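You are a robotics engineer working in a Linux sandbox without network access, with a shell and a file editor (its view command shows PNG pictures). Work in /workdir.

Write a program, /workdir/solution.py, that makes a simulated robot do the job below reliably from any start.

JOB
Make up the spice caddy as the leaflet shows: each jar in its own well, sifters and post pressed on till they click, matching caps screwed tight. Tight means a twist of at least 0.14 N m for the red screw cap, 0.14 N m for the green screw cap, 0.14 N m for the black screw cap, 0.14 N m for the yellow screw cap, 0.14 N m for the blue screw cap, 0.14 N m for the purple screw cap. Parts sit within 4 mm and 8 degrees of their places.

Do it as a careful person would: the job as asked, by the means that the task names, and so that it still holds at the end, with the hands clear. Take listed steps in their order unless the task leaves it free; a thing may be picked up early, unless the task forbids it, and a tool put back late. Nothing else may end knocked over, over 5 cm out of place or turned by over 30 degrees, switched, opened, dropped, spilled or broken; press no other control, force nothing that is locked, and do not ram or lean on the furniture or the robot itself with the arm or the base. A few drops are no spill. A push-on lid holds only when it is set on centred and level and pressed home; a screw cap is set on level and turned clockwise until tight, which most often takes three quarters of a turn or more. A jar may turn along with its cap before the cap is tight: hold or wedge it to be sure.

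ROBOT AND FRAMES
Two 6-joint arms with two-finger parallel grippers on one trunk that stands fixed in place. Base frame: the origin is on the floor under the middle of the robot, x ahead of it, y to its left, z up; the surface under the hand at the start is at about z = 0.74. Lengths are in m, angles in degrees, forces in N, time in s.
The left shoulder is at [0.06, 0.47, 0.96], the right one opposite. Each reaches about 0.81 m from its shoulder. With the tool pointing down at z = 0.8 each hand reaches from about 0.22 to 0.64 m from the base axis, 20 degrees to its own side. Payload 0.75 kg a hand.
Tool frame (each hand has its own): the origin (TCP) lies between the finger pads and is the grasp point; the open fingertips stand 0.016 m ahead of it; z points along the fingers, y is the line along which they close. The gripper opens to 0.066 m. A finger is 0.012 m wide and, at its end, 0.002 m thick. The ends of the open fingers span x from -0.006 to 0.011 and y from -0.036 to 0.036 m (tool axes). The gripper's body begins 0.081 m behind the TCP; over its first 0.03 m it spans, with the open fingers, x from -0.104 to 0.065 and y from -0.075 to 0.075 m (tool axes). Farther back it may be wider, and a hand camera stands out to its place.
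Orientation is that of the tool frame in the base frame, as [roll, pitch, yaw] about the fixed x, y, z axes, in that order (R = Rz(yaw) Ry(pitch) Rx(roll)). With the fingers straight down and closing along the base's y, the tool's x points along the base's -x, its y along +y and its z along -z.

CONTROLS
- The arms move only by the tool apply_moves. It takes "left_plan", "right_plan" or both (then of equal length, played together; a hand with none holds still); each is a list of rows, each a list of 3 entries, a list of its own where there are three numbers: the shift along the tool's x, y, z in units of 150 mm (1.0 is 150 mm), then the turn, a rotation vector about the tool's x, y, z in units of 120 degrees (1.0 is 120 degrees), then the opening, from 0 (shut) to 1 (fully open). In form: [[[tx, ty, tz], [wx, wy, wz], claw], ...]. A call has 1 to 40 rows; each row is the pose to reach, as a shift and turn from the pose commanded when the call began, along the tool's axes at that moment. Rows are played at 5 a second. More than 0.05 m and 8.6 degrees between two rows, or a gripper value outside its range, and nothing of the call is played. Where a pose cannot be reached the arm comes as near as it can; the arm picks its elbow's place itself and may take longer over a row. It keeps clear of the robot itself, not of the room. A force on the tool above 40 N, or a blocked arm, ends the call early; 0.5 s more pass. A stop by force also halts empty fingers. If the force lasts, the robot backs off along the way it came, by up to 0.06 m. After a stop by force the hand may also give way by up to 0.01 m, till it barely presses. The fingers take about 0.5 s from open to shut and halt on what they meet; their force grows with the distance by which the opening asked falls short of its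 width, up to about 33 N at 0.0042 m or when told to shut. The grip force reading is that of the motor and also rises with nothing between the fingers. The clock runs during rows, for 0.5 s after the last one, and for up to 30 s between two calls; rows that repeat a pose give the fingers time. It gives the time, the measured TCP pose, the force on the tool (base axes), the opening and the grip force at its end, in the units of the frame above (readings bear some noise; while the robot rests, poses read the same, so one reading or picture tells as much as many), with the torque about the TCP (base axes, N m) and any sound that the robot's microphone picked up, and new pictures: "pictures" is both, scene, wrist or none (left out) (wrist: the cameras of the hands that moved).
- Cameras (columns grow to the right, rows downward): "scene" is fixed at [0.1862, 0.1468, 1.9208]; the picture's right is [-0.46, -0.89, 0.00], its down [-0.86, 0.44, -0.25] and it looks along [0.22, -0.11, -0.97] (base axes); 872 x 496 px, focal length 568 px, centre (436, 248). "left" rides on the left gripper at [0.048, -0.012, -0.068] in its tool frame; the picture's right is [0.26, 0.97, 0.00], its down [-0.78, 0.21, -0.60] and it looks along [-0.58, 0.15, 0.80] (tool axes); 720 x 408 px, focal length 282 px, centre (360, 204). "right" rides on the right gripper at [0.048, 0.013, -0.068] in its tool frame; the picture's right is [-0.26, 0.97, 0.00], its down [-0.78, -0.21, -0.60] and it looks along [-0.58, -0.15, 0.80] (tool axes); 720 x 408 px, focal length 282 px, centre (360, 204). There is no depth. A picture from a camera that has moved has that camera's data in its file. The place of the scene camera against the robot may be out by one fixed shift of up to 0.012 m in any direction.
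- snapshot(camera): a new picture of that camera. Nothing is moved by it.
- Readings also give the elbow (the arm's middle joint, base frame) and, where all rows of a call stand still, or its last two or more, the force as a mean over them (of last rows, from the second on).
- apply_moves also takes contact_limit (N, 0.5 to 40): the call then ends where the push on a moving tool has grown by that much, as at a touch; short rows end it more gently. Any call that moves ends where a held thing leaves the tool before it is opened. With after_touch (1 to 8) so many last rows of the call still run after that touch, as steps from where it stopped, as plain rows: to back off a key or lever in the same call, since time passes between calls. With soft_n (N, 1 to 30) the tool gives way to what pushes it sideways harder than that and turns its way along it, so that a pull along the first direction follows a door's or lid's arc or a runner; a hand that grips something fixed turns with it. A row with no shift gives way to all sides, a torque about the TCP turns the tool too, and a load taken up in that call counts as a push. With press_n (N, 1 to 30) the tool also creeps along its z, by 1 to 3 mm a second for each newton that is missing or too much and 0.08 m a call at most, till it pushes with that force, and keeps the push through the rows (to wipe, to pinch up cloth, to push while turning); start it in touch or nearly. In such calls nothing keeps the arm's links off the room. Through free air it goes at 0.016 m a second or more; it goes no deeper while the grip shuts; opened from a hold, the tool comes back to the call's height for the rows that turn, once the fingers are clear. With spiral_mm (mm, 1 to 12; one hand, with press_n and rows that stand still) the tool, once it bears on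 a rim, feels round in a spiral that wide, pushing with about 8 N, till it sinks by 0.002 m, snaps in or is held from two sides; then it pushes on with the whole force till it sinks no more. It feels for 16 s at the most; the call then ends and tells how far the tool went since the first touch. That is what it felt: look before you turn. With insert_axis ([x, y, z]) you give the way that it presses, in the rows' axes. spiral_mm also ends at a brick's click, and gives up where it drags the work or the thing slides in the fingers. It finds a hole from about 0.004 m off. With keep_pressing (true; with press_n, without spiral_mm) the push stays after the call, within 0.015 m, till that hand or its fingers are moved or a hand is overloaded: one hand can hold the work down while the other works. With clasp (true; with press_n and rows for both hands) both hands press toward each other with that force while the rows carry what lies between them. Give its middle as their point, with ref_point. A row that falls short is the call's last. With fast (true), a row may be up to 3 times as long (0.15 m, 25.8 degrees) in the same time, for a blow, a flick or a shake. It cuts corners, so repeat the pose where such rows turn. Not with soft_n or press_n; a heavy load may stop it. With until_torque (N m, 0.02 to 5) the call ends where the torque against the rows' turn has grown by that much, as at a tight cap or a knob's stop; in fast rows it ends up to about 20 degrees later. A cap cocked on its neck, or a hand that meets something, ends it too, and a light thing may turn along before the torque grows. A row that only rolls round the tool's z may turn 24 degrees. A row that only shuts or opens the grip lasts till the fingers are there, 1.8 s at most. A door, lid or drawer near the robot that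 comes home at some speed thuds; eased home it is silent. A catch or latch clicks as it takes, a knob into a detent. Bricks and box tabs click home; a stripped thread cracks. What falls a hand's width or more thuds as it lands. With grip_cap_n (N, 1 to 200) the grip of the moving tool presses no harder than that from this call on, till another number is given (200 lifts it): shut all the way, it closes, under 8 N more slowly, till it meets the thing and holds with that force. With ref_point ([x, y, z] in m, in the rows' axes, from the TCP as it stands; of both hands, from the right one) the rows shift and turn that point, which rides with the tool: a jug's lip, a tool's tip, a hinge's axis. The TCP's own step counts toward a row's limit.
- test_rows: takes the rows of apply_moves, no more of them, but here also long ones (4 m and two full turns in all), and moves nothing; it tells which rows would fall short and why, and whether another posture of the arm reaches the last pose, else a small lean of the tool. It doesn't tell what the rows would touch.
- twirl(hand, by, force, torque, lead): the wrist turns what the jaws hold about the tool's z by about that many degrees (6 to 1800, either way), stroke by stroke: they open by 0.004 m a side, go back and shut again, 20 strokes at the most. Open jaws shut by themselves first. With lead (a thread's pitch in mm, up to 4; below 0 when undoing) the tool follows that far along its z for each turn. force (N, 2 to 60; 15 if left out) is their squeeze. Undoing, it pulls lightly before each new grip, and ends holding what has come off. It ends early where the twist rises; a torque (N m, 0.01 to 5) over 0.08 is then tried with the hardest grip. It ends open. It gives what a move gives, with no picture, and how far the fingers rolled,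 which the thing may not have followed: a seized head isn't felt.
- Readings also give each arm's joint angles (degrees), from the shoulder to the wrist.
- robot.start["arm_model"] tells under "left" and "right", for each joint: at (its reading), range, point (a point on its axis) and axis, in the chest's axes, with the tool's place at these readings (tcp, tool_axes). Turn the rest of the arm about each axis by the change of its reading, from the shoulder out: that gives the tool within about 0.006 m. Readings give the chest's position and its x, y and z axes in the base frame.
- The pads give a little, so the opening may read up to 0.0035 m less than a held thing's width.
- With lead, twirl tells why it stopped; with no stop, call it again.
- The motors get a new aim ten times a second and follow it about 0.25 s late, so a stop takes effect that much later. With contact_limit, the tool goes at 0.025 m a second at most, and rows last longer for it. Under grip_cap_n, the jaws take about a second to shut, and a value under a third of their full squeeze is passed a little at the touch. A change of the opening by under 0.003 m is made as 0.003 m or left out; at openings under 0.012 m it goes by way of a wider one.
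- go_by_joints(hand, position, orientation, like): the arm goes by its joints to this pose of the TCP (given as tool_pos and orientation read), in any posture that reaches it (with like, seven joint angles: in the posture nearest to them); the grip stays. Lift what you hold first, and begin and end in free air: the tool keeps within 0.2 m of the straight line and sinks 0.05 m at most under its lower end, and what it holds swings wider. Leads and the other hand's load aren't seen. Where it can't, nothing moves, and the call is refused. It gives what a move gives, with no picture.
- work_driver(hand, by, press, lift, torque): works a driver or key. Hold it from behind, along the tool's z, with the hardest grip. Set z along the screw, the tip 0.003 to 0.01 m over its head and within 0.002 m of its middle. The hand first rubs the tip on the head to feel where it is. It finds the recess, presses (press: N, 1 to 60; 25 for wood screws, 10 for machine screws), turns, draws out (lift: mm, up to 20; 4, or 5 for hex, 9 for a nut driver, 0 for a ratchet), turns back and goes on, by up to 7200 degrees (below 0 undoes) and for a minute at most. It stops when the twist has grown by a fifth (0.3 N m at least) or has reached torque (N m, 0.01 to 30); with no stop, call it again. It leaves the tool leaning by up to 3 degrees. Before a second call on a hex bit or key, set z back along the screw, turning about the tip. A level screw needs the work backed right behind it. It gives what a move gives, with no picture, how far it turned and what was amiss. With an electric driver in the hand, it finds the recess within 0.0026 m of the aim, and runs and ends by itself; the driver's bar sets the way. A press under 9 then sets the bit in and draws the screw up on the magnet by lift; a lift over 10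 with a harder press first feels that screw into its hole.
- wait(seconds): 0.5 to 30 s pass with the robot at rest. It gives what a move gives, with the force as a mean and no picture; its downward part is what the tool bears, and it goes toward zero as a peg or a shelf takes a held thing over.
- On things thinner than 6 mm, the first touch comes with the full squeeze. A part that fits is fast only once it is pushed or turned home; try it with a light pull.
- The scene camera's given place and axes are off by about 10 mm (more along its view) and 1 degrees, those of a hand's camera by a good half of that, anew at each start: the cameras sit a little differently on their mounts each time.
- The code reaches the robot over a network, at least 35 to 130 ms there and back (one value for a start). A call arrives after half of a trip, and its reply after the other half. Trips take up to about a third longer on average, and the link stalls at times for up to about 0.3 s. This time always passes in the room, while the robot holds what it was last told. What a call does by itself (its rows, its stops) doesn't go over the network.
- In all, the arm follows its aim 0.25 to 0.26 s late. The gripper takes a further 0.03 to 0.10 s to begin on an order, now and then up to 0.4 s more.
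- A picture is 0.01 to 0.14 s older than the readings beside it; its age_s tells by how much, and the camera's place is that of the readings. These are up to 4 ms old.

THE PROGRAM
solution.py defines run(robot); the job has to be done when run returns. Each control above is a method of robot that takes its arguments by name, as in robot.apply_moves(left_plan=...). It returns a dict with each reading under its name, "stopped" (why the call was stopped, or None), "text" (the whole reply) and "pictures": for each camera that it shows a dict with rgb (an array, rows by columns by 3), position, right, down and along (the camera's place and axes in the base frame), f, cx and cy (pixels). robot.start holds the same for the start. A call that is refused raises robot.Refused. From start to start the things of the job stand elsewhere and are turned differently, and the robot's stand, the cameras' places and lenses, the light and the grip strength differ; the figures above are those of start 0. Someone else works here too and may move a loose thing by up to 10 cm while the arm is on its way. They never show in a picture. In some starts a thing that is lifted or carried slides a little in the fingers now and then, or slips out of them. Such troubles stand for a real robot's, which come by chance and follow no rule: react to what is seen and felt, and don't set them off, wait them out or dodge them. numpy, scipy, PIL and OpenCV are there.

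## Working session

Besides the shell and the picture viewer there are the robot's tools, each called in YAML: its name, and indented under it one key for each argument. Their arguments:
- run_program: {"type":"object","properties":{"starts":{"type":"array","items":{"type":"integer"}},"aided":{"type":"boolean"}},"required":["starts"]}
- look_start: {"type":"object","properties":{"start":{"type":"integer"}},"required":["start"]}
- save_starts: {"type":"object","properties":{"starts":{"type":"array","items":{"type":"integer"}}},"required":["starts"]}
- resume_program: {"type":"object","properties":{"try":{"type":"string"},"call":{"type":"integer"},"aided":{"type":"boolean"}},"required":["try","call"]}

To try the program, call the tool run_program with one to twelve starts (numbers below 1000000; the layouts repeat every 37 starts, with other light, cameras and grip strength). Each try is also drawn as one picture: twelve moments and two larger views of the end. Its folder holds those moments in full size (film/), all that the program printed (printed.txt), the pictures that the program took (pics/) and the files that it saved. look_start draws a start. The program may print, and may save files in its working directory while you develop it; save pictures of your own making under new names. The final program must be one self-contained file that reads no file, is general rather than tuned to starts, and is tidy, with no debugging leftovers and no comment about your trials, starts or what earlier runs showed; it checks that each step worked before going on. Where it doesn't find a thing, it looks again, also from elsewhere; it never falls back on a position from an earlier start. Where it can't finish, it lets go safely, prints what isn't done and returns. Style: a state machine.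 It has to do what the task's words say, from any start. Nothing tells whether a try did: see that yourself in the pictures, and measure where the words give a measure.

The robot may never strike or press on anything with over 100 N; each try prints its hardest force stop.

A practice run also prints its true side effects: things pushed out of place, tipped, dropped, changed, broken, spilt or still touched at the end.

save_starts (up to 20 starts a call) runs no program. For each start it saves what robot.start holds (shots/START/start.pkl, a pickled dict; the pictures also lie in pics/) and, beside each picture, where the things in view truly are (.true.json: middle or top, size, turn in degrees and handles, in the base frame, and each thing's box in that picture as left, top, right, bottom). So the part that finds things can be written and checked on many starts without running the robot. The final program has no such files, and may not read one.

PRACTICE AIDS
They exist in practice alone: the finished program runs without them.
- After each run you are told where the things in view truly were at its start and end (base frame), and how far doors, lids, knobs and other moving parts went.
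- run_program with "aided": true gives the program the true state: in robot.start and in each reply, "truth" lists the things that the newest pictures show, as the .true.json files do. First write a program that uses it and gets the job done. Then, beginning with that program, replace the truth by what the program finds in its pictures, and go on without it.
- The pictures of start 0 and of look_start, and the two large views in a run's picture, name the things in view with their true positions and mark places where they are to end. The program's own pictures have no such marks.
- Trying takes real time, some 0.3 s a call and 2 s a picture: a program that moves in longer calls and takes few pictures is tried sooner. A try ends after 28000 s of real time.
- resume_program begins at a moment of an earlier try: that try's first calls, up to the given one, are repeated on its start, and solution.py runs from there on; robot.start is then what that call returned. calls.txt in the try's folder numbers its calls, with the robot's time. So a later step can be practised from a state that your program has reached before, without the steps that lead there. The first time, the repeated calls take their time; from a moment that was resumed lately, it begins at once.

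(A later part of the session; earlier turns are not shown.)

```bash
cd /workdir && cat src/a_head.py && cat src/c_fit.py | head -200
```

```text
"""Makes up the spice caddy: six jars, six sifters, six caps and the post, in the leaflet's order.

The hand cameras find every part by its print or outline and calibrate the arms on the way.
The left hand does all the fitting, straight from above; the caddy is slid within its reach
first, and parts that it cannot take as they lie are stood up or passed over the table.
"""
import itertools
from functools import lru_cache
from operator import itemgetter

import cv2
import numpy as np
from numpy.linalg import inv, norm

cv2.setNumThreads(1)
rad, deg, by_cost = np.radians, np.degrees, itemgetter(0)

TABLE = 0.74
TABLE_WIDTH = 1.2
PAD, PAD_HALF = 0.01, np.array([0.165, 0.115])
LEAFLET_HALF, LEAFLET_LEAN = (0.15, 0.21), rad(34)
SPICES = ("ONION", "SALT", "MUSTARD", "PEPPER", "THYME", "PAPRIKA")
WELLS = {spice: np.array([0.08 - 0.08 * (i % 3), 0.046 if i < 3 else -0.046, 0.0])
         for i, spice in enumerate(SPICES)}
CADDY_HALF = np.array([0.125, 0.095])
CADDY_TOP, WELL_FLOOR, PIN_TOP = 0.0368, 0.010, 0.058
JAR_HALF, JAR_BODY, JAR_TOP = 0.0218, 0.083, 0.104
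SIFTER_RADIUS, SIFTER_TOP = 0.019, 0.012
CAP_RADIUS, CAP_TOP = 0.0228, 0.026
POST_PROFILE = ((0, .0162), (.023, .0162), (.034, .0092), (.11, .0081), (.115, .011), (.12, .0145),
                (.125, .0163), (.136, .016), (.141, .013), (.1435, .007), (.1445, .002))
POST_TOP = POST_PROFILE[-1][0]
UP = np.array([0.0, 0.0, 1.0])


# ---------------------------------------------------------------- geometry

def turn(axis, angle):
    """Rotation matrices about a coordinate axis (0, 1 or 2), for one angle or an array."""
    i, j = (axis + 1) % 3, (axis + 2) % 3
    out = np.zeros(np.shape(angle) + (3, 3))
    out[..., axis, axis] = 1
    out[..., i, i] = out[..., j, j] = np.cos(angle)
    out[..., j, i] = np.sin(angle)
    out[..., i, j] = -out[..., j, i]
    return out


def frame(rotation=np.eye(3), origin=(0, 0, 0)):
    shape = np.broadcast_shapes(np.shape(rotation)[:-2], np.shape(origin)[:-1])
    out = np.zeros(shape + (4, 4))
    out[..., :3, :3], out[..., :3, 3], out[..., 3, 3] = rotation, origin, 1
    return out


def shift(x=0.0, y=0.0, z=0.0):
    return frame(origin=(x, y, z))


def carry(pose, points):
    """Points given in a frame (or in each of several), in the frame's parent."""
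    points = np.asarray(points, float)
    if points.ndim == 1:
        return pose[..., :3, :3] @ points + pose[..., :3, 3]
    return points @ np.swapaxes(pose[..., :3, :3], -1, -2) + pose[..., None, :3, 3]


def unit(v):
    return v / (norm(v, axis=-1, keepdims=True) + 1e-12)


def from_rotvec(v):
    return cv2.Rodrigues(np.array(v, float))[0]


def to_rotvec(rotation):
    skew = (rotation - rotation.T)[[2, 0, 1], [1, 2, 0]] / 2
    return unit(skew) * np.arctan2(norm(skew), (np.trace(rotation) - 1) / 2)


def from_twist(v):
    return frame(from_rotvec(v[:3]), v[3:6])


def to_twist(pose):
    return np.r_[to_rotvec(pose[:3, :3]), pose[:3, 3]]


def swing(a, b):
    """The least rotation that takes the direction a to the direction b."""
    axis = np.cross(a, b)
    return from_rotvec(unit(axis) * np.arctan2(norm(axis), np.dot(a, b)))


def tilt_of(pose):
    return deg(np.arccos(np.clip(pose[..., 2, 2], -1, 1)))


def yaw_of(pose):
    return np.arctan2(pose[..., 1, 0], pose[..., 0, 0])


def levelled(pose):
    """The pose turned so that its most nearly vertical axis is vertical."""
    k = np.argmax(abs(pose[2, :3]))
    return frame(swing(pose[:3, k], UP * np.sign(pose[2, k])) @ pose[:3, :3], pose[:3, 3])


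def on_table(pose):
    return frame(turn(2, yaw_of(pose)), np.r_[pose[:2, 3], TABLE])


def grid(*axes):
    return np.stack(np.meshgrid(*axes, indexing="ij"), -1).reshape(-1, len(axes))


# ---------------------------------------------------------------- kinematics

SHOULDERS = {"left": np.array([0.06, 0.47, 0.96]), "right": np.array([0.06, -0.47, 0.96])}
UPPER_ARM, FOREARM, HAND = np.array([0.05955, 0.0, 0.3]), 0.3, 0.199744
FLANGE = np.array([[0.0, 0, 1], [0, 1, 0], [-1, 0, 0]])
JOINT_LOW, JOINT_HIGH = rad([-170, -95, 26, -165, 14, -166]), rad([170, 70, 168, 165, 119, 166])


def pointing(yaw, lean=0.0, roll=0.0):
    """The tool pointing down, leant outward along the heading yaw and rolled about its z."""
    return turn(2, yaw) @ turn(1, np.pi - lean) @ turn(2, roll)


def elbow_of(side, q):
    return SHOULDERS[side] + turn(2, q[..., 0]) @ turn(1, q[..., 1]) @ UPPER_ARM


def forward(side, q):
    fore = turn(2, q[..., 0]) @ turn(1, q[..., 1] + q[..., 2] - np.pi / 2)
    tool = fore @ turn(0, q[..., 3]) @ turn(1, q[..., 4]) @ turn(0, q[..., 5]) @ FLANGE
    return frame(tool, elbow_of(side, q) + fore[..., 0] * FOREARM + tool[..., 2] * HAND)


def inverse(side, pose):
    """Joint angles for tool poses; out of reach the arm comes out straight, past its limits."""
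    wrist = pose[..., :3, 3] - pose[..., :3, 2] * HAND - SHOULDERS[side]
    span, upper = norm(wrist, axis=-1), norm(UPPER_ARM)
    waist, rise = np.arctan2(wrist[..., 1], wrist[..., 0]), np.arcsin(wrist[..., 2] / span)
    near = np.arccos(np.clip((upper ** 2 + span ** 2 - FOREARM ** 2) / (2 * upper * span), -1, 1))
    far = np.arccos(np.clip((FOREARM ** 2 + span ** 2 - upper ** 2) / (2 * FOREARM * span), -1, 1))
    lift = np.pi / 2 - rise - near - np.arctan2(UPPER_ARM[0], UPPER_ARM[2])
    rest = turn(1, rise - far) @ turn(2, -waist) @ pose[..., :3, :3] @ FLANGE.T
    return np.stack([waist, lift, far - rise + np.pi / 2 - lift,
                     np.arctan2(rest[..., 1, 0], -rest[..., 2, 0]),
                     np.arccos(np.clip(rest[..., 0, 0], -1, 1)),
                     np.arctan2(rest[..., 0, 1], rest[..., 0, 2])], -1)


def joint_room(q):
    """How far the joints are from the nearest limit."""
    return np.minimum(q - JOINT_LOW, JOINT_HIGH - q).min(-1)


# ---------------------------------------------------------------- what the parts look like

# Type size of each spice's name, in mm.
TYPE_SIZE = {"caddy": dict(zip(SPICES, (13.17, 13.12, 9.85, 11.92, 13.46, 10.9))),
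             "jar": dict(zip(SPICES, (8.95, 11.48, 5.94, 7.1, 8.35, 6.53))),
             "cap": dict(zip(SPICES, (9.25, 11.22, 6.27, 7.61, 8.78, 7.0)))}
LABEL_HEIGHT, LABEL_HALF, LABEL_OUT, CADDY_LABEL_ROW = 0.058, (0.0175, 0.012), 0.0224, 0.083
PROFILES = {"sifter": ((0, .0186), (.001, .0189), (.0108, .0189), (SIFTER_TOP, .0181)),
            "cap": ((0, .0226), (.001, .023), (.024, .023), (CAP_TOP, .0227)),
            "post": POST_PROFILE,
            "neck": ((JAR_BODY, .019), (.0955, .019), (.096, .0165), (JAR_TOP, .0165))}
HEIGHTS = {"caddy": CADDY_TOP, "jar": JAR_TOP, "sifter": SIFTER_TOP, "cap": CAP_TOP, "post": POST_TOP}


def print_at(origin, across, down, pitch):
    """The map from a stencil's (x, y, 1) to points of a part."""
    return np.c_[np.r_[across, 0] * pitch, np.r_[down, 0] * pitch, np.r_[origin, 1]]


@lru_cache(None)
def prints_of(kind, name):
    flat = (1, 0, 0), (0, -1, 0)
    if kind == "caddy":
        return [(spice, print_at((well[0], np.sign(well[1]) * CADDY_LABEL_ROW, CADDY_TOP), *flat,
                                 TYPE_SIZE[kind][spice] / 2e4)) for spice, well in WELLS.items()]
    if kind == "jar":
        front = print_at((0, -LABEL_OUT, LABEL_HEIGHT), (1, 0, 0), -UP, TYPE_SIZE[kind][name] / 2e4)
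        return [(name, frame(turn(2, k * np.pi / 2)) @ front) for k in range(4)]
    if kind == "cap":
        return [(name, print_at(UP * (CAP_TOP + 0.0007), *flat, TYPE_SIZE[kind][name] / 2e4))]
    return [(DOTS, print_at(UP * (SIFTER_TOP + 0.0005), *flat, 0.001))] if kind == "sifter" else []


def label_outline(eye):
    """Points and tangents along the borders of those of a jar's labels that face the eye."""
    along = np.linspace(-0.8, 0.8, 7)
    spots = np.r_[grid(along, (-1, 1)), grid((-1, 1), along[::2])] * LABEL_HALF
    points = np.c_[spots[:, 0], np.full(len(spots), -LABEL_OUT), spots[:, 1] + LABEL_HEIGHT]
    tangents = np.eye(3)[[0] * 14 + [2] * 8]
    faces = turn(2, np.arange(4) * np.pi / 2)
    faces = faces[(unit(eye - faces @ (0, -LABEL_OUT, LABEL_HEIGHT)) * faces[:, :, 1]).sum(1) < -0.25]
    return [(v @ faces.transpose(0, 2, 1)).reshape(-1, 3) for v in (points, tangents)]


def turned_outline(profile, eye):
    """Points and tangents of the visible contour of a part that is round about its z."""
    (z, r), domed = np.array(profile).T, profile is POST_PROFILE
    bearing, distance = np.arctan2(eye[1], eye[0]), np.hypot(eye[0], eye[1]) + 1e-9
    run = np.r_[0, np.cumsum(np.hypot(np.diff(z), np.diff(r)))]
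    heights = np.interp(np.arange(0.002, run[-1] - 0.001, 0.004), run, z)
    radii, slopes = np.interp(heights, z, r), (np.diff(r) / np.diff(z))[np.searchsorted(z, heights) - 1]
    grazing = (radii + slopes * (eye[2] - heights)) / distance
    side = abs(grazing) < 0.98
    points, tangents = [], []
    for sign in (1, -1):
        out = turn(2, bearing + sign * np.arccos(grazing[side]))[:, :, 0]
        points.append(out * radii[side, None] + UP * heights[side, None])
        tangents.append(out * slopes[side, None] + UP)
    around = turn(2, np.arange(32) * np.pi / 16)
    rings = np.zeros((32, len(z)), bool)
    rings[:, 0], rings[:, -1] = True, not domed
    facing = (around[:, :2, 0] @ eye[:2])[:, None] > r[1:] + np.diff(r) / np.diff(z) * (eye[2] - z[1:])
    rings[:, 1:-1] = np.diff(facing, axis=1) & domed
    at, k = rings.nonzero()
    points.append(around[at, :, 0] * r[k, None] + UP * z[k, None])
    tangents.append(around[at, :, 1])
    points, tangents = np.concatenate(points), np.concatenate(tangents)
    rays = points[:, None] + unit(eye - points)[:, None] * np.geomspace(0.002, 0.16, 24)[:, None]
    inside = norm(rays[..., :2], axis=2) < np.interp(rays[..., 2], z, r, 0, 0) - 0.0001
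    return points[~inside.any(1)], tangents[~inside.any(1)]


def outline_of(kind, eye):
    """Points and tangents of those edges of a part that show clearly from the eye."""
    points, tangents = turned_outline(PROFILES["neck" if kind == "jar" else kind], eye)
    beyond = unit(points[:, :2]) @ unit(eye[:2]) < 0.3
    if kind == "jar":
        return [np.r_[a, b[beyond & (points[:, 2] > 0.09)]] for a, b in zip(label_outline(eye), (points, tangents))]
    clear = beyond | (points[:, 2] < SIFTER_TOP) | (kind != "sifter")
    return points[clear], tangents[clear]


@lru_cache(None)
def hull_of(kind):
    """Points spread over a part's surface."""
    if kind == "caddy":
        points = grid(np.linspace(-1, 1, 17), np.linspace(-1, 1, 13), (0.15, 1))
        return points[abs(points[:, :2]).max(1) == 1] * np.r_[CADDY_HALF, CADDY_TOP]
    if kind == "leaflet":
        return grid((0,), (-1.05, 1.05), (0, 2)) * (0, *LEAFLET_HALF[::-1]) @ turn(1, LEAFLET_LEAN).T
    if kind == "jar":
        body = grid((-1, 0, 1), (-1, 0, 1), np.linspace(0, 1, 4)) * (JAR_HALF, JAR_HALF, JAR_BODY)
        return np.r_[body, hull_of("neck")]
    z, r = np.array(PROFILES[kind]).T
    heights = np.linspace(z[0], z[-1], 2 + int((z[-1] - z[0]) / 0.012))
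    around = turn(2, np.arange(12) * np.pi / 6)[:, :, 0]
    return np.concatenate([around * np.interp(h, z, r) + UP * h for h in heights])


def centre_of(kind, pose):
    return carry(pose, UP * HEIGHTS[kind] / 2)


def floor_of(kind, pose):
    """The height of a part's lowest point above the table."""
    return carry(pose, hull_of(kind))[..., 2].min(-1) - TABLE


# ---------------------------------------------------------------- views and pose fitting

FINGER_SECTIONS = ((0.016, -0.004, 0.008, 0.003), (0.0, -0.012, 0.012, 0.010),
                   (-0.02, -0.02, 0.02, 0.02), (-0.04, -0.026, 0.024, 0.03),
                   (-0.055, -0.03, 0.027, 0.034), (-0.08, -0.03, 0.027, 0.036))
EDGE_WEIGHT = 0.35
LINEAR = np.float32((np.arange(256) / 255) ** 2.2)


class View:
    """A hand camera's picture, with the arm's readings at the time."""

    def __init__(self, arm, picture):
        self.arm, self.read, self.width = arm, arm.read, arm.width
        self.rgb = np.ascontiguousarray(picture["rgb"], np.uint8)
        self.lens = np.array([[picture["f"], 0, picture["cx"] - 0.5],
                              [0, picture["f"], picture["cy"] - 0.5], [0, 0, 1]])
        self.grey = LINEAR[self.rgb] @ np.float32([0.3, 0.45, 0.25])
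        self.words = self.dots = None
        self.place()

    def place(self):
        """Works out where the camera was, and which pixels the fingers leave free."""
        self.tool = self.arm.tool_at(self.read)
        self.camera = self.tool @ self.arm.mount
        self.free = np.zeros(self.grey.shape, np.uint8)
        self.free[2:-2, 2:-2] = 1
        for sign in (1, -1):
            self.mask([(x, sign * (self.width / 2 + y), z) for z, *xs, thick in FINGER_SECTIONS
                       for x in xs for y in (0, 1.3 * thick)])

    def mask(self, points):
        """Leaves out what is hidden behind the hull of points that ride with the tool."""
        cv2.fillConvexPoly(self.free, cv2.convexHull(np.int32(self.project(inv(self.arm.mount), points))), 0)

    def project(self, in_camera, points):
        points = carry(in_camera, points)
        return points[..., :2] / np.maximum(points[..., 2:], 0.004) * self.lens[0, 0] + self.lens[:2, 2]

    def rays(self, pixels):
        return np.c_[pixels, np.ones(len(pixels))] @ (self.camera[:3, :3] @ inv(self.lens)).T

    def shows(self, pixels):
        x, y = np.int32(np.clip(pixels, 0, np.array(self.free.shape[::-1]) - 1)).T
        return self.free[y, x] > 0


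class Evidence:
    """Demands on a part's pose from one view: each point is to project onto a line."""

    def __init__(self, view, pose):
        self.view, self.in_camera, self.rows = view, inv(view.camera) @ pose, np.zeros((0, 8))
        self.prints = self.prints_due = self.edges = self.edges_due = 0

    def add(self, points, normals, pixels, weight, turned=False):
        """Points of a turned contour stay where they are when the part spins."""
        each = np.ones(len(points))
        rows = np.c_[points, normals, (normals * pixels).sum(1), weight * each, turned * each]
        self.rows = np.r_[self.rows, rows]

    @property
    def telling(self):
        return self.prints > 0.3 or self.edges > max(12, 0.5 * self.edges_due)

    def of_prints(self):
        self.rows = self.rows[self.rows[:, 6] > EDGE_WEIGHT]
        return self

    def linearised(self, in_camera):
        """Weighted misses, and their change with a twist of the part in the camera's frame."""
        points, normals, lines, weights, turned = np.split(self.rows, (3, 5, 6, 7), axis=1)
        points = np.where(turned, points @ turn(2, yaw_of(inv(self.in_camera) @ in_camera)), points)
        misses = (normals * self.view.project(in_camera, points)).sum(1) - lines[:, 0]
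        p = carry(in_camera, points)
        scale = self.view.lens[0, 0] / np.maximum(p[:, 2:], 0.004)
        pull = np.c_[normals, -(normals * p[:, :2]).sum(1) / p[:, 2]] * scale
        weights = weights / np.hypot(0.25, 0.00015 * scale)
        return misses * weights[:, 0], np.c_[np.cross(p, pull), pull] * weights


def match_print(found, name, layout, reach):
    """Looks for a print within reach (px) of its place, if it faces the camera and is large enough."""
    plane = found.in_camera[:3] @ layout
    if plane[2, 2] < 0.03 or unit(np.cross(plane[:, 0], plane[:, 1])) @ unit(plane[:, 2]) < 0.2:
        return
    homography = found.view.lens @ plane
    ends = mapped(homography, [(0, 0), (1, 0), (0, 1)])
    stretch = norm(inv((ends[1:] - ends[0]).T), axis=1)
    if stretch[0] < (1.6 if name == DOTS else 4) and stretch[1] < (1.6 if name == DOTS else 5):
        margin = np.int32(np.clip(stretch * reach, 3, 40))
        (match_dots if name == DOTS else match_word)(found, name, layout, homography, margin)
```

```bash
cd /workdir && sed -n 200,400p src/c_fit.py
```

```text
def match_word(found, name, layout, homography, margin):
    """Measures where each half of a word is."""
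    view, half = found.view, stencil(name)[1]
    part = half - (half[0] // 2, 0)
    spots = [s for s in (part - half, half - part)
             if view.shows(mapped(homography, s + grid((-.9, 0, .9), (-.9, .9)) * part)).all()]
    if not spots:
        return
    model, maps = as_seen(name, homography), []
    for spot in spots:
        x, y = half + spot - part
        piece = model[y:y + 2 * part[1] + 1, x:x + 2 * part[0] + 1]
        window = cut_out(view.grey, homography @ slide(*spot), part + margin)
        maps.append(cv2.matchTemplate(window, piece, cv2.TM_CCOEFF_NORMED))
    score, common = peak_of(sum(cv2.dilate(m, None) + m for m in maps) / (2 * len(maps)))
    found.prints_due += len(spots) / 2
    corner = np.maximum(np.int32(np.round(common)) - 3, 0)
    for spot, scores in zip(spots, maps):
        best, at = peak_of(scores[corner[1]:corner[1] + 7, corner[0]:corner[0] + 7])
        if min(score, best) > 0.62:
            pixel = mapped(homography, spot + corner + at - margin)
            found.add([(layout @ np.r_[spot, 1])[:3]] * 2, np.eye(2), np.array([pixel] * 2), 1.0)
            found.prints += min(1.0, (best - 0.55) / 0.3) / 2


def match_dots(found, name, layout, homography, margin):
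    """Measures where each of the sifter's holes is, however it is spun."""
    view, margin = found.view, margin.max()
    if not view.shows(mapped(homography, DOT_SPOTS * 1.25)).all():
        return
    found.prints_due += 1
    tries = []
    for spin in turn(2, DOT_SPINS):
        window = dark_spots(cut_out(view.grey, homography @ spin, stencil(name)[1] + margin))
        model = dark_spots(as_seen(name, homography @ spin))
        score, at = peak_of(cv2.matchTemplate(window, model, cv2.TM_CCOEFF_NORMED))
        tries.append((score, mapped(spin, DOT_SPOTS + at - margin)))
    score, spots = max(tries, key=by_cost)
    if score < 0.6:
        return
    cells = grid(np.arange(-6, 7), np.arange(-6, 7)) / 2
    for _ in range(3):
        patches = cv2.remap(view.grey, np.float32(mapped(homography, spots[:, None] + cells)), None, cv2.INTER_LINEAR)
        dark = np.maximum(0, 0.9 * np.percentile(patches, 70, 1)[:, None] - patches) * (norm(cells, axis=1) < 2.95)
        spots = spots + dark @ cells / (dark.sum(1)[:, None] + 1e-9)
    spin = turn(2, np.angle(np.vdot(DOT_SPOTS @ (1, 1j), spots @ (1, 1j))))
    points = np.c_[DOT_SPOTS, np.ones(9)] @ (layout[:3] @ spin).T
    found.add(np.repeat(points, 2, 0), np.tile(np.eye(2), (9, 1)), np.repeat(mapped(homography, spots), 2, 0), 1.5)
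    found.prints += min(1.0, (score - 0.5) / 0.3)


def colour_steps(colour):
    """How sharply the colour changes along each search line; hue counts more than shade."""
    change = (colour[:, 4:] - colour[:, :-4]) / (colour.mean(1, keepdims=True) + 0.02)
    return norm(change - 0.5 * change.mean(2, keepdims=True), axis=2)


def redness_steps(colour):
    """How sharply each search line leaves the post's red wood, going outward."""
    redness = cv2.GaussianBlur(np.log((colour[..., 0] + 0.002) / (colour[..., 1] + 0.002)), (7, 1), 1.3)
    wood = np.clip((redness - np.percentile(redness, 75) + 0.3) / 0.2, 0, 1)
    drop = np.maximum(redness[:, :-4] - redness[:, 4:], 0) * np.pad(wood, ((0, 0), (2, 0)), "edge")[:, :-6]
    return 0.25 * np.log1p(drop / 0.1) + 0.1 * np.log1p(colour_steps(colour) / 0.1)


def match_edges(found, kind, reach):
    view, in_camera = found.view, found.in_camera
    points, tangents = outline_of(kind, inv(in_camera)[:3, 3])
    pixels = view.project(in_camera, points)
    along = unit(view.project(in_camera, points + 1e-4 * tangents) - pixels)
    outward = pixels - view.project(in_camera, UP * np.clip(points, 0.012, HEIGHTS[kind] - 0.012))
    normals = along[:, ::-1] * (1, -1)
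    normals[(normals * outward).sum(1) < 0] *= -1
    seen = view.shows(pixels + 4 * normals) & view.shows(pixels - 4 * normals)
    if not seen.any():
        return
    points, pixels, along, normals = points[seen], pixels[seen], along[seen], normals[seen]
    steps = np.arange(-reach - 2, reach + 2.1, 0.5)
    line = pixels[:, None] + normals[:, None] * steps[:, None]
    colour = sum(LINEAR[cv2.remap(view.rgb, np.float32(line + along[:, None] * aside), None,
                                  cv2.INTER_LINEAR, borderMode=cv2.BORDER_REPLICATE)]
                 for aside in (-1.5, -0.5, 0.5, 1.5)) / 4
    strength, steps = (redness_steps if kind == "post" else colour_steps)(colour), steps[2:-2]
    peaks = (strength[:, 1:-1] >= strength[:, 2:]) & (strength[:, 1:-1] > strength[:, :-2])
    best = 1 + (peaks * strength[:, 1:-1] * np.exp(-0.5 * (steps[1:-1] / reach) ** 2)).argmax(1)
    before, top, after = (strength[np.arange(len(best)), best + k] for k in (-1, 0, 1))
    good = peaks.any(1) & (top > 0.09)
    offsets = steps[best] + 0.25 * (before - after) / np.minimum(before + after - 2 * top, -1e-6)
    found.add(points[good], normals[good], (pixels + normals * offsets[:, None])[good], EDGE_WEIGHT,
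              kind != "jar" or points[good, 2] > JAR_BODY)
    close = abs(offsets) < max(1.2, 0.0006 * view.lens[0, 0] / max(centre_of(kind, in_camera)[2], 0.05))
    found.edges += (np.minimum(1, top / 0.2) * good * close).sum()
    found.edges_due += len(good)


def evidence_of(view, kind, name, pose, reach):
    """Looks for a part's prints and outline within reach (mm) of where the pose puts them."""
    found = Evidence(view, pose)
    if kind != "caddy" and not view.shows(view.project(found.in_camera, hull_of(kind))).any():
        return found
    depth = max(centre_of(kind, found.in_camera)[2], 0.12 if kind == "caddy" else 0.07)
    pixels = max(2, round(reach * 0.001 * view.lens[0, 0] / depth))
    for word, layout in prints_of(kind, name):
        match_print(found, word, layout, pixels)
    if kind == "post" or (kind != "caddy" and reach <= 4 and (found.prints or not found.prints_due)):
        match_edges(found, kind, pixels)
    return found


def adjoint(pose):
    rotation = pose[:3, :3]
    return np.block([[rotation, np.zeros((3, 3))], [np.cross(pose[:3, 3], rotation.T).T, rotation]])


# How far a pose may be from its prior: three turns (rad) and three shifts (m).
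LOOSE = np.array([0.15, 0.15, 0.3, 0.02, 0.02, 0.02])
FLAT = np.array([1e-4, 1e-4, 0.3, 0.02, 0.02, 1e-5])
RESTING = np.array([0.02, 0.02, 0.2, 0.01, 0.01, 0.0015])
HELD = np.array([0.02, 0.15, 0.06, 0.004, 0.001, 0.004])


def solve_pose(evidence, pose, prior, axes, spread, slack=1.0):
    """The pose that suits the evidence and lies within spread of the prior in the frame axes."""
    evidence = [e for e in evidence if len(e.rows)]
    for _ in range(3):
        lhs = np.diag(spread ** -2.0)
        rhs = -lhs @ to_twist(inv(axes) @ pose @ inv(prior) @ axes)
        for e in evidence:
            misses, slopes = e.linearised(inv(e.view.camera) @ pose)
            slopes = slopes @ adjoint(inv(e.view.camera) @ axes)
            trusted = slopes.T / (1 + (misses / (1.5 * slack)) ** 2)
            lhs, rhs = lhs + trusted @ slopes, rhs - trusted @ misses
        pose = axes @ from_twist(np.linalg.solve(lhs, rhs)) @ inv(axes) @ pose
    return pose


class Fit:
    """A part's pose, refined against some views, and how well they bear it out."""

    def __init__(self, views, kind, name, prior, reaches=(5, 3, 2), spread=LOOSE, axes=None):
        if axes is None:
            axes = frame(origin=centre_of(kind, prior))
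        self.kind, self.name, self.pose = kind, name, prior
        for reach in reaches:
            self.evidence = [evidence_of(v, kind, name, self.pose, reach) for v in views]
            self.pose = solve_pose(self.evidence, self.pose, prior, axes, spread, reach / 2)
        self.prints, self.prints_due, self.edges, self.edges_due = np.sum(
            [(0, 0, 0, 0)] + [(e.prints, e.prints_due, e.edges, e.edges_due) for e in self.evidence], 0)
        self.witnesses, self.moved = sum(e.telling for e in self.evidence), norm((self.pose - prior)[:3, 3])
        self.outline = self.edges / (self.edges_due + 5)
        self.support = self.prints + (self.edges - 0.3 * self.edges_due) / 20


def best_fit(views, part, priors, reach, spread, axes=None):
    """The fit from that one of several priors which the views bear out best."""
    fits = [Fit(views, part.kind, part.name, prior, (reach, 4, 2, 2), spread, axes) for prior in priors]
    return max(fits, key=lambda fit: fit.support)


def calibrate(arms, poses, sightings):
    """Adjusts the arms' errors and the parts' poses together; the first pose is the caddy's.

    sightings holds pairs of an index into poses and the evidence of one view.
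    """
    size = len(ERROR_SPREAD)
    first = {arm: size * i for i, arm in enumerate(arms)}
    spread = np.r_[np.tile(ERROR_SPREAD, len(arms)), FLAT * 10, np.tile(LOOSE, len(poses) - 1)]
    for slack in (30, 8, 3, 1.5, 1.5):
        lhs, rhs, cameras = np.diag(spread ** -2.0), np.zeros(len(spread)), {}
        rhs[:size * len(arms)] = np.concatenate([-arm.errors / ERROR_SPREAD ** 2 for arm in arms])
        for index, e in sightings:
            arm = e.view.arm
            if e.view not in cameras:
                camera = arm.camera_at(e.view.read, arm.errors)
                cameras[e.view] = camera, np.transpose(
                    [to_twist(inv(arm.camera_at(e.view.read, arm.errors + step)) @ camera) * 1e5
                     for step in np.eye(size) * 1e-5])
            camera, by_errors = cameras[e.view]
            misses, slopes = e.linearised(inv(camera) @ poses[index])
            slopes = slopes @ np.c_[by_errors, adjoint(inv(camera) @ frame(origin=poses[index][:3, 3]))]
            trusted = slopes.T / (1 + (misses / slack) ** 2)
            at = np.r_[first[arm] + np.arange(size), size * len(arms) + 6 * index + np.arange(6)]
            lhs[np.ix_(at, at)] += trusted @ slopes
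            rhs[at] -= trusted @ misses
        step = np.linalg.solve(lhs, rhs)
        for arm in arms:
            arm.errors = arm.errors + step[first[arm]:first[arm] + size]
        poses = [frame(from_rotvec(v[:3]) @ pose[:3, :3], pose[:3, 3] + v[3:])
                 for pose, v in zip(poses, step[size * len(arms):].reshape(-1, 6))]
    return poses
```

```bash
cd /workdir && cat src/f_plan.py
```

```text
# ---------------------------------------------------------------- the room

# Solids of each kind of thing: middle, half size and the radius of the upright edges.
SOLIDS = {
    "jar": [((0, 0, JAR_BODY / 2), (JAR_HALF, JAR_HALF, JAR_BODY / 2), .004), ((0, 0, .093), (.019, .019, .011), .019)],
    "sifter": [((0, 0, SIFTER_TOP / 2), (SIFTER_RADIUS, SIFTER_RADIUS, SIFTER_TOP / 2), SIFTER_RADIUS)],
    "cap": [((0, 0, CAP_TOP / 2), (CAP_RADIUS, CAP_RADIUS, CAP_TOP / 2), CAP_RADIUS)],
    "post": [((0, 0, .014), (.016, .016, .014), .016), ((0, 0, .07), (.009, .009, .05), .009),
             ((0, 0, .13), (.016, .016, .014), .016)],
    "caddy": [((0, 0, CADDY_TOP / 2), (*CADDY_HALF, CADDY_TOP / 2), 0), ((0, 0, PIN_TOP / 2), (.006, .006, PIN_TOP / 2), 0)],
    "pad": [((0, 0, 0), (*PAD_HALF, PAD - 0.003), .012)],
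    "leaflet": [((.12 + x / 2, 0, z / 2), (.12 - x / 2, LEAFLET_HALF[1] + .015, z / 2), 0)
                for z in (.03, .06, .09, .13, .18, .26) for x in [0.85 * (z - .03) * np.tan(LEAFLET_LEAN)]],
}
TALLEST = TABLE + PAD + JAR_TOP
SIGHT = 0.08
MOST_FAILURES, MOST_MOVES = 8, 10
SEAT_HEIGHT = {"jar": WELL_FLOOR, "sifter": 0.095, "cap": -0.006, "post": CADDY_TOP}
FLAT_WITHIN = {"jar": 5, "sifter": 10, "cap": 8, "post": 2}


def box_distance(points, middle, half, corner=0.0):
    beyond = abs(points - middle) - half + (corner, corner, 0)
    level = norm(np.maximum(beyond[..., :2], 0), axis=-1) + np.minimum(beyond[..., :2].max(-1), 0) - corner
    height = beyond[..., 2]
    return np.hypot(np.maximum(level, 0), np.maximum(height, 0)) + np.minimum(np.maximum(level, height), 0)


def distance_to(kind, points):
    return np.min([box_distance(points, *solid) for solid in SOLIDS[kind]], 0)


class Part:
    """A thing on the table; its pose is None while it is in a hand or not known.

    It is home once it has clicked or come tight, and done once that has been checked.
    """

    def __init__(self, kind, name="", pose=None):
        self.kind, self.name, self.pose = kind, name, pose
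        self.last_seen, self.home, self.done = None, False, False
        self.moves, self.failures, self.trouble = 0, 0, ""

    def __str__(self):
        return f"{self.name.lower()} {self.kind}".strip()

    @property
    def step(self):
        """The leaflet's step in which the part is fitted."""
        return 2 + (self.name in SPICES[3:]) if self.kind == "jar" else {"sifter": 4, "cap": 5, "post": 6}[self.kind]

    @property
    def given_up(self):
        return self.failures > MOST_FAILURES or self.moves > MOST_MOVES

    @property
    def centre(self):
        return centre_of(self.kind, self.pose)


class Room:
    """What is known of the table and the things on it."""

    def __init__(self, fitter):
        self.fitter, self.front, self.wall = fitter, 0.2, 0.59
        self.chance = np.random.default_rng(0)
        self.caddy, self.leaflet, self.pads = Part("caddy"), Part("leaflet", pose=shift(0.66, 0.08, TABLE)), []
        self.loose = [Part(kind, name) for kind in ("jar", "sifter", "cap") for name in SPICES] + [Part("post")]

    def part(self, kind, name):
        return next(p for p in self.loose if (p.kind, p.name) == (kind, name))

    def base_of(self, part):
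        """The thing that a part is fitted to."""
        below = {"sifter": "jar", "cap": "sifter"}.get(part.kind)
        return self.part(below, part.name) if below else self.caddy

    def seat_of(self, part):
        """The pose in which a part is let go of; a cap has yet to be screwed down from there."""
        place = WELLS[part.name] if part.kind == "jar" else TCP
        return levelled(self.base_of(part).pose @ shift(*place + UP * SEAT_HEIGHT[part.kind]))

    def on_caddy(self, part):
        return part.pose is not None and (abs(carry(inv(self.caddy.pose), part.centre)[:2]) < CADDY_HALF).all()

    def move_caddy(self, pose):
        for part in filter(self.on_caddy, self.loose):
            part.pose = pose @ inv(self.caddy.pose) @ part.pose
        self.caddy.pose = pose

    def settled(self, kind, pose):
        """The pose, put flat on the table or pad if it all but is."""
        flat = levelled(pose)
        gap = TABLE + floor_of(kind, flat) - self.ground(centre_of(kind, flat))
        return shift(z=-gap) @ flat if abs(gap) < 0.004 and abs(pose[2, :3]).max() > np.cos(rad(FLAT_WITHIN[kind])) else pose

    def things(self, without=()):
        return [p for p in (self.caddy, self.leaflet, *self.loose) if p.pose is not None and p not in without]

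    def distances(self, points, without=(), ground=True):
        """From each point to the nearest obstacle, up to SIGHT. The table may be all but touched."""
        x, y, z = np.moveaxis(points, -1, 0)
        fixed = [np.full(x.shape, SIGHT), self.wall + 0.004 - y,
                 box_distance(points, (self.front, self.wall, 1.015), (0.265, 0.052, 0.02)),
                 box_distance(points, (0, 0, 0), (0.175, 1, 0.845)),
                 np.maximum(y - self.wall + TABLE_WIDTH + 0.05, z - TALLEST)]
        nearest = np.min(fixed + [z - TABLE + 0.003] * ground, 0)
        for thing in self.things(without) + self.pads * ground:
            size = SIGHT + max(norm(np.abs(middle) + half) for middle, half, _ in SOLIDS[thing.kind])
            near = (abs(x - thing.pose[0, 3]) < size) & (abs(y - thing.pose[1, 3]) < size) & (z < thing.pose[2, 3] + size)
            if near.any():
                nearest[near] = np.minimum(nearest[near], distance_to(thing.kind, carry(inv(thing.pose), points[near])))
        return nearest

    def clearance(self, arm, joints, opening, without=(), load=None, ground=True):
        """How near the arm comes to anything at each posture; load holds points that ride with the tool."""
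        points, radii = arm_points(arm, joints, opening, load)
        return (self.distances(points, without, ground) - radii).min(-1)

    def ground(self, points, near=0.0):
        """The height of the table or pad under points."""
        under = [distance_to("pad", carry(inv(pad.pose), points) * (1, 1, 0)) < near for pad in self.pads]
        return TABLE + PAD * np.any(under + [np.zeros(points.shape[:-1], bool)], 0)


@lru_cache(None)
def hand_model():
    """Points on the hand (tool frame), how each goes along y with the opening, and their radii."""
    sections = np.array(FINGER_SECTIONS)[::-1]
    finger = []
    for z in (.016, .009, .001, -.008, -.018, -.029, -.041, -.055, -.069):
        low, high, thick = (np.interp(z, sections[:, 0], sections[:, k]) for k in (1, 2, 3))
        finger += [(low, 0, z), (high, 0, z), (low, .7 * thick, z), (high, .7 * thick, z), ((low + high) / 2, thick, z)]
    rim = grid(np.linspace(-1, 1, 5), np.linspace(-1, 1, 5), (0,))
    rim = rim[abs(rim).max(1) == 1]
    body = np.r_[grid((-.026, .026), np.linspace(-.06, .06, 9), (-.081,)),
                 grid(np.linspace(-.026, .026, 5), (-.075, .075), (-.081, -.104)),
                 rim * (.013, .036, 0) + (.053, 0, -.066), grid((.067,), (-.036, 0, .036), (-.095,)),
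                 rim * (.021, .023, 0) + (-.083, 0, -.098), grid((-.104,), (-.023, 0, .023), (-.137,))]
    wrist = grid((0,), (0,), (-.125, -.16, -.2))
    counts = [len(finger), len(finger), len(body), len(wrist)]
    return (np.r_[finger, np.multiply(finger, (1, -1, 1)), body, wrist],
            np.repeat([0.5, -0.5, 0, 0], counts)[:, None] * (0, 1, 0), np.repeat([0, 0, 0, 0.036], counts))


def arm_points(arm, joints, opening, load=None):
    """Balls that cover the hand, its load and the forearm at each posture: middles and radii."""
    points, spread, radii = hand_model()
    poses = arm.tool_at(joints)
    wrist, elbow = carry(poses, -UP * HAND)[:, None], elbow_of(arm.side, joints)[:, None]
    groups = [carry(poses, points + spread * np.reshape(opening, (-1, 1, 1))),
              wrist + (elbow - wrist) * np.linspace(0.15, 1, 6)[:, None],
              carry(poses, np.zeros((0, 3)) if load is None else load)]
    return np.concatenate(groups, 1), np.r_[radii, np.full(6, 0.034), np.zeros(groups[2].shape[1])]


def load_of(arm):
    return carry(arm.in_hand, hull_of(arm.held.kind)) if arm.held else None


def route(room, arm, goal, lowest=0.0):
    """A clear path of joint readings to the goal's, no higher than it needs to be, or None."""
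    ends, load, opening = np.array([arm.read, goal]), load_of(arm), max(arm.width, arm.claw * WIDEST)
    poses, at_ends = arm.tool_at(ends), room.clearance(arm, ends, opening, load=load)

    def climb(pose, height):
        top = arm.within_reach(shift(z=max(0, height - pose[2, 3])) @ pose)
        return arm.joints_for(between(pose, top, 4)[1:])

    def judged(vias):
        """How much clearance the path through the vias lacks, whether it is safe, and the path."""
        path = in_steps(np.r_[ends[:1], np.clip(vias, JOINT_LOW, JOINT_HIGH), ends[1:]], rad(1))
        marks = carry(arm.tool_at(path), grid((-.1, .1), (0,), (0, .05)))
        travel = norm(np.diff(marks, axis=0), axis=2).max(1)
        samples = resampled(np.c_[path, np.r_[0, np.cumsum(travel)]], travel / 0.015)
        gone, clear = samples[:, 6], room.clearance(arm, samples[:, :6], opening, load=load)
        needed = np.minimum(0.022, np.minimum(at_ends[0] + gone * 0.1, at_ends[1] + gone[::-1] * 0.1) - 0.005)
        lack = np.maximum(0, needed - clear)
        return (lack ** 2).sum(), lack.max() < 0.014 and clear.min() > min(0.004, *at_ends) - 0.002, path, vias

    best = (np.inf,)
    heights = np.arange(max(poses[:, 2, 3].min(), lowest), 1.1, 0.03)
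    for tucked, height in itertools.product((False, True), np.r_[heights, 1.1]):
        rise, fall = climb(poses[0], height), climb(poses[1], height)[::-1]
        middle = (rise[-1] + fall[0]) / 2
        if tucked:
            middle[1:5] = inverse(arm.side, frame(pointing(0), np.r_[arm.shoulder[:2] + (0.36, 0), height]))[1:5]
        best = min(best, judged(np.r_[rise, [middle], fall]), key=by_cost)
        if best[0] == 0:
            break
    for _ in range(250):
        if best[0] < 0.003 ** 2:
            break
        bump = np.exp(-0.5 * ((np.arange(7) - room.chance.integers(7)) / room.chance.uniform(0.3, 1.5)) ** 2)
        best = min(best, judged(best[3] + np.outer(bump, room.chance.normal(0, rad([3, 3, 3, 7, 6, 10])))), key=by_cost)
    if best[0]:  #D
        D("route margin", round(best[0] ** .5, 4), best[1], _, at_ends.round(3), poses[:, :3, 3].round(2).tolist())  #D
    return best[2] if best[1] else None


# ---------------------------------------------------------------- grasps and places

class Grasps:
    """The ways to hold one kind of part: tool poses in its frame, openings and costs."""

    def __init__(self, kind):
        rows = []

        def add(spins, pitches, spot, pinch, width, cost, cants=(0,)):
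            for spin, pitch, cant, spare in itertools.product(rad(spins), pitches, cants, (0.021, 0.01)):
                rotation = turn(2, spin) @ turn(1, np.pi - rad(pitch))
                square, canted = (frame(rotation @ turn(0, rad(c)), spot) @ shift(*-np.array(pinch)) for c in (0, cant))
                rows.append((canted, square, width, min(WIDEST, width + spare), abs(pitch),
                             cost(pitch) + abs(cant) / 8 + (spare < 0.02) * 0.9))

        all_round, square_on = np.arange(0, 360, 15), np.arange(0, 360, 90)
        leans = np.array([0, 10, -10, 20, -20, 30, -30, 39, -39, 46, -46])
        if kind == "jar":
            def awkward(pitch):
                return abs(pitch) / 40 + 2.5 * (-65 < pitch < 0)
            add(square_on, np.arange(-30, 31, 15), UP * 0.072, TCP, 2 * JAR_HALF, awkward)
            add(square_on, np.r_[-135:-29:15, 30:136:15], UP * 0.058, TCP, 2 * JAR_HALF, awkward, (0, 12, -12))
        elif kind == "sifter":
            add(all_round, leans, UP * 0.0075, (0.0025, 0, 0.0112), 2 * SIFTER_RADIUS, lambda p: (p / 25) ** 2)
        elif kind == "cap":
            add(all_round, leans, UP * 0.015, (0.001, 0, 0.004), 2 * CAP_RADIUS, lambda p: (p / 25) ** 2)
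        elif kind == "post":
            pitches = np.r_[-120:-14:15, 0:121:15]
            add(all_round, pitches, UP * 0.13, (0.001, 0, 0.004), 0.032, lambda p: abs(p) / 90 + 0.5 * (p < 0))
            for height, depth in itertools.product((0.05, 0.072), (0.003, 0.011)):
                add(all_round, pitches[abs(pitches) >= 60], UP * height, (0.002, 0, depth), 0.016, lambda p: 1 + 80 * depth)
        else:
            add((90, 270), leans, (-0.04, -0.046, CADDY_TOP - 0.001), TCP, 0.035, lambda p: (p / 30) ** 2)
        self.poses, self.squared, self.widths, self.openings, self.pitches, self.costs = map(np.array, zip(*rows))


grasps_of = lru_cache(None)(Grasps)
BACK_OFF = {"jar": 0.065, "sifter": 0.04, "cap": 0.05, "post": 0.05, "caddy": 0.05}
SINK = {"jar": CADDY_TOP - WELL_FLOOR, "sifter": 0.009, "cap": 0.018, "post": PIN_TOP - CADDY_TOP, "caddy": 0.0}
HOVER = {"jar": 0.045, "sifter": 0.025, "cap": 0.034, "post": 0.115, "caddy": 0.012}
STEEPEST_FIT = {"jar": 46, "sifter": 31, "cap": 31, "post": 16, "caddy": 90}


def posture_cost(arm, poses):
    """Small for tool poses that the arm takes with ease, infinite for those it cannot take."""
    joints = arm.joints_for(poses)
    spare, lean = deg(joint_room(joints)), 180 - tilt_of(poses)
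    cost = np.maximum(0, 1 - spare / 12) + (np.maximum(0, lean - 35) / 25) ** 2 + (joints[..., 3] / 2.5) ** 2
    cost += sum(2 * np.exp(-(norm(joints - posture, axis=-1) / rad(35)) ** 2) for posture in arm.shunned[-4:])
    return np.where((spare > 2) & (lean < 68), cost + 0.1 * abs(joints[..., 5]), np.inf)


def crowding_cost(room, arm, poses, backs, openings, without):
    """The cost of coming near things on the straight ways between tool poses and poses farther back."""
    clear = np.min([room.clearance(arm, arm.joints_for(poses + (backs - poses) * t), openings, without, ground=False)
                    for t in (0, 0.3, 0.65, 1)], 0)
    points, radii = arm_points(arm, arm.joints_for(poses), openings)
    above = (points[..., 2] - radii - room.ground(points, 0.005)).min(1)
    under_sill = np.clip((points[..., 1].max(1) - room.wall + 0.07) / 0.03, 0, 1.5)
    cost = (np.maximum(0, 0.016 - clear) / 0.007) ** 2 + (np.maximum(0, 0.002 - above) / 0.003) ** 2 + under_sill
    return np.where((clear > 0.002) & (above > -0.001), cost, np.inf)


def best_of(room, arm, holds, goals, prices, rise, without):
    """The cheapest pair of a hold and a goal for a part, to be set down from rise above it."""
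    poses = goals[None] @ holds[0][:, None]
    costs = holds[2][:, None] + prices + posture_cost(arm, poses)
    costs[~arm.reaches(shift(z=rise) @ poses)] = np.inf
    order, best = cheapest(costs.ravel(), 1200), (np.inf, 0, None)
    for start in range(0, len(order), 100):
        i, j = np.unravel_index(order[start:start + 100], costs.shape)
        if costs[i[0], j[0]] >= best[0] - 0.1:
            break
        backs = shift(z=0.05) @ poses[i, j], poses[i, j] @ shift(z=-0.05)
        total = costs[i, j] + np.maximum(*(crowding_cost(room, arm, poses[i, j], back, holds[1][i] + 0.01, without)
                                           for back in backs))
        if total.min() < best[0]:
            best = total.min(), i[total.argmin()], goals[j[total.argmin()]]
    return best


def best_place(room, arm, part, holds, seat, avoid=()):
    """The cheapest way to put a part on its seat, or else down: (cost, hold's index, the part's pose).

    holds are tool poses in the part's frame, with the widths and the costs of these grips.
    """
    if seat is not None:
        goals = spun(seat, {"jar": 4, "caddy": 1}.get(part.kind, 24))
        beneath = [p for p in room.loose if p.done and p.name == part.name]
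        return best_of(room, arm, holds, goals, 0, HOVER[part.kind] - 0.004, [part] + beneath)
    best = (np.inf, 0, None)
    for places in (standing_places, lying_places) if part.kind in ("jar", "post") else (standing_places,):
        if best[0] > 8:
            best = min(best, best_of(room, arm, holds, *places(room, arm, part, avoid), 0.012, [part]), key=by_cost)
    return best


def usable_grasps(room, arm, part, pose, among=slice(None)):
    """The indices and costs of the best grasps by which the arm can take the part at this pose."""
    grasps = grasps_of(part.kind)
    poses = pose @ grasps.poses
    backs = poses @ shift(z=-BACK_OFF[part.kind])
    costs = np.where(arm.reaches(backs), grasps.costs + posture_cost(arm, poses), np.inf)
    chosen = cheapest(costs, len(costs))[among]
    for some in np.array_split(chosen, len(chosen) // 150 + 1) if len(chosen) else ():
        costs[some] += crowding_cost(room, arm, poses[some], backs[some], grasps.openings[some], [part])
    chosen = chosen[cheapest(costs[chosen], 80)]
    return chosen, costs[chosen]


def spun(poses, count):
    return (poses[..., None, :, :] @ frame(turn(2, np.arange(count) * 2 * np.pi / count))).reshape(-1, 4, 4)


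def free_places(room, part, places, avoid):
    """The cost of the clutter round each pose of a part; infinite where it cannot rest."""
    core = carry(places, np.outer(np.linspace(0.15, 0.85, 3), UP) * HEIGHTS[part.kind])
    around = (core[:, :, None] + turn(2, np.arange(8) * np.pi / 4)[:, :, 0] * 0.034).reshape(len(core), -1, 3)
    free = np.min([room.distances(core, [part], ground=False)]
                  + [distance_to("caddy", carry(inv(pose), core)) - 0.015 for pose in avoid], 0).min(1)
    good = (free > 0.038) & (np.ptp(room.ground(around), axis=1) == 0) & (around[..., 0].min(1) > room.front)
    away = norm(core[:, 1] - part.last_seen, axis=1)
    return np.where(good, 40 * (SIGHT - free) + 0.5 * away + part.moves * (away < 0.05), np.inf)


def cheapest(costs, count):
    return np.argsort(costs)[:min(count, np.isfinite(costs).sum())]


def table_spots(room, arm):
    spots = grid(np.arange(room.front + 0.04, 0.68, 0.02), np.arange(-0.4, room.wall - 0.085, 0.02), (TABLE,))
    spots = spots[norm((spots - arm.shoulder)[:, :2], axis=1) < 0.7]
    return np.c_[spots[:, :2], room.ground(spots)]


def standing_places(room, arm, part, avoid):
    """Free, level places from which the fitting hand can take the part upright: poses and costs."""
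    places = frame(origin=table_spots(room, arm))
    radius = norm((places[:, :3, 3] - room.fitter.shoulder)[:, :2], axis=1)
    costs = (3 + free_places(room, part, places, avoid) + np.clip(12 * (radius - 0.5), 0, 3)
             + 20 * np.maximum(0, 0.33 - radius) + np.where((radius < 0.64) | (len(avoid) > 0), 0, np.inf))
    chosen, turns = cheapest(costs, 60)[::3], 16
    places, costs = spun(places[chosen], turns).reshape(-1, turns, 4, 4), costs[chosen, None] + np.zeros(turns)
    distinct = turns // 4 if part.kind == "jar" else 1
    for i, k in np.ndindex(len(places), distinct):
        taking = usable_grasps(room, room.fitter, part, places[i, k], slice(0, 120 // distinct, 5 - distinct))[1]
        costs[i, k::distinct] += taking.min(initial=3 if len(avoid) else 12)
    return places.reshape(-1, 4, 4), costs.ravel()


def lying_places(room, arm, part, avoid):
    """Free places to lay the part down, best so that the fitting hand can take it slantwise by its top."""
    lying = frame(turn(1, -np.pi / 2), UP * hull_of(part.kind)[:, 0].max()) @ shift(z=-HEIGHTS[part.kind] / 2)
    grasps, spots, count = grasps_of(part.kind), table_spots(room, arm), 4 if part.kind == "jar" else 24
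    from_above = (lying @ grasps.poses)[:, 2, 2] < 0.001 - np.sin(rad(grasps.pitches))
    poses, prices = [], []
    for heading in rad(np.arange(0, 360, 30)):
        places = frame(turn(2, heading), spots) @ lying
        clutter = free_places(room, part, places, avoid)
        places, clutter = places[np.isfinite(clutter)], clutter[np.isfinite(clutter)]
        for pitch, price in ((45, 6), (75, 13), (105, 18)):
            tools = places @ grasps.poses[np.where(from_above & (grasps.pitches == pitch), grasps.costs, np.inf).argmin()]
            backs = tools @ shift(z=-BACK_OFF[part.kind])
            costs = price + clutter + posture_cost(room.fitter, np.array([tools, backs])).mean(0)
            some = cheapest(costs, 30)
            if len(some):
                costs = costs[some] + crowding_cost(room, room.fitter, tools[some], backs[some], 0.054, [part])
                poses += list(spun(places[some[cheapest(costs, 5)]], count))
                prices += list(np.repeat(costs[cheapest(costs, 5)], count))
    return np.reshape(poses, (-1, 4, 4)), np.array(prices)


def plan_move(room, arms, part, seat, avoid=()):
    """How to take the part to its seat, or else to a handier place: (arm, grasp's index, seat or None)."""
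    grasps, plans = grasps_of(part.kind), []
    usable = [(arm, *usable_grasps(room, arm, part, part.pose)) for arm in arms]
    for to_seat in (True, False) if seat is not None else (False,):
        for arm, chosen, costs in (u for u in usable if len(u[1])):
            if to_seat:
                costs = np.where(grasps.pitches[chosen] < STEEPEST_FIT[part.kind], costs, np.inf)
            cost, i, _ = best_place(room, arm, part, (grasps.squared[chosen], grasps.widths[chosen], costs),
                                    seat if to_seat else None, avoid)
            if np.isfinite(cost):
                plans.append((cost, arm, chosen[i], seat if to_seat else None))
        if part.kind == "caddy" or (plans and (part.moves or min(plan[0] for plan in plans) < 4)):
            break
    D("plans", str(part), [(round(float(c), 1), a.side, int(grasps.pitches[g]), s is not None) for c, a, g, s in plans])  #D
    return min(plans, key=by_cost)[1:] if plans else None


def well_reach(poses):
    """For caddy poses, the distance from the left shoulder to the farthest well."""
    return norm((carry(poses, list(WELLS.values())) - SHOULDERS["left"])[..., :2], axis=-1).max(-1)


WELL_REACH = 0.583


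def caddy_berth(room):
    """Where to slide the caddy so that the left hand can point straight down at every well."""
    start, best = room.caddy.pose, (np.inf, None)
    yaw = yaw_of(start)
    options = grid(np.arange(room.front + 0.09, 0.56, 0.005), np.arange(-0.02, 0.26, 0.005),
                   yaw + np.clip(-np.pi / 2 - yaw, -rad(20), rad(20)) * np.array([0, 0.5, 1]))
    poses = frame(turn(2, options[:, 2]), np.c_[options[:, :2], np.full(len(options), TABLE)])
    rims = carry(poses, hull_of("caddy")[::2] * (1, 1, 0))
    gaps = np.min([distance_to("pad", carry(inv(pad.pose), rims)).min(1) for pad in room.pads]
                  + [rims[..., 0].min(1) - room.front + 0.005], 0)
    costs = (10 * norm(poses[:, :3, 3] - start[:3, 3], axis=1) + abs(options[:, 2] - yaw) + 150 * np.maximum(0, 0.016 - gaps)
             + 150 * np.maximum(0, well_reach(poses) - WELL_REACH + 0.012))
    costs[(gaps < 0.002) | (well_reach(poses) > WELL_REACH)] = np.inf
    for k in np.argsort(costs)[:min(150, np.isfinite(costs).sum())]:
        cost = costs[k] + 0.4 * len(in_the_way(room, poses[k]))
        if cost < best[0]:
            best = cost, poses[k]
    return best[1]


def in_the_way(room, berth):
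    """The loose parts that the caddy would meet on its way to the berth."""
    track, parts = inv(between(room.caddy.pose, berth, 8)), []
    for part in room.loose:
        if part.pose is not None:
            gaps = distance_to("caddy", carry(track @ part.pose, hull_of(part.kind)) * (1, 1, 0) + UP * 0.02).min(1)
            if gaps.min() < np.clip(gaps[0] - 0.002, 0.004, 0.014):
                parts.append(part)
    return parts
```

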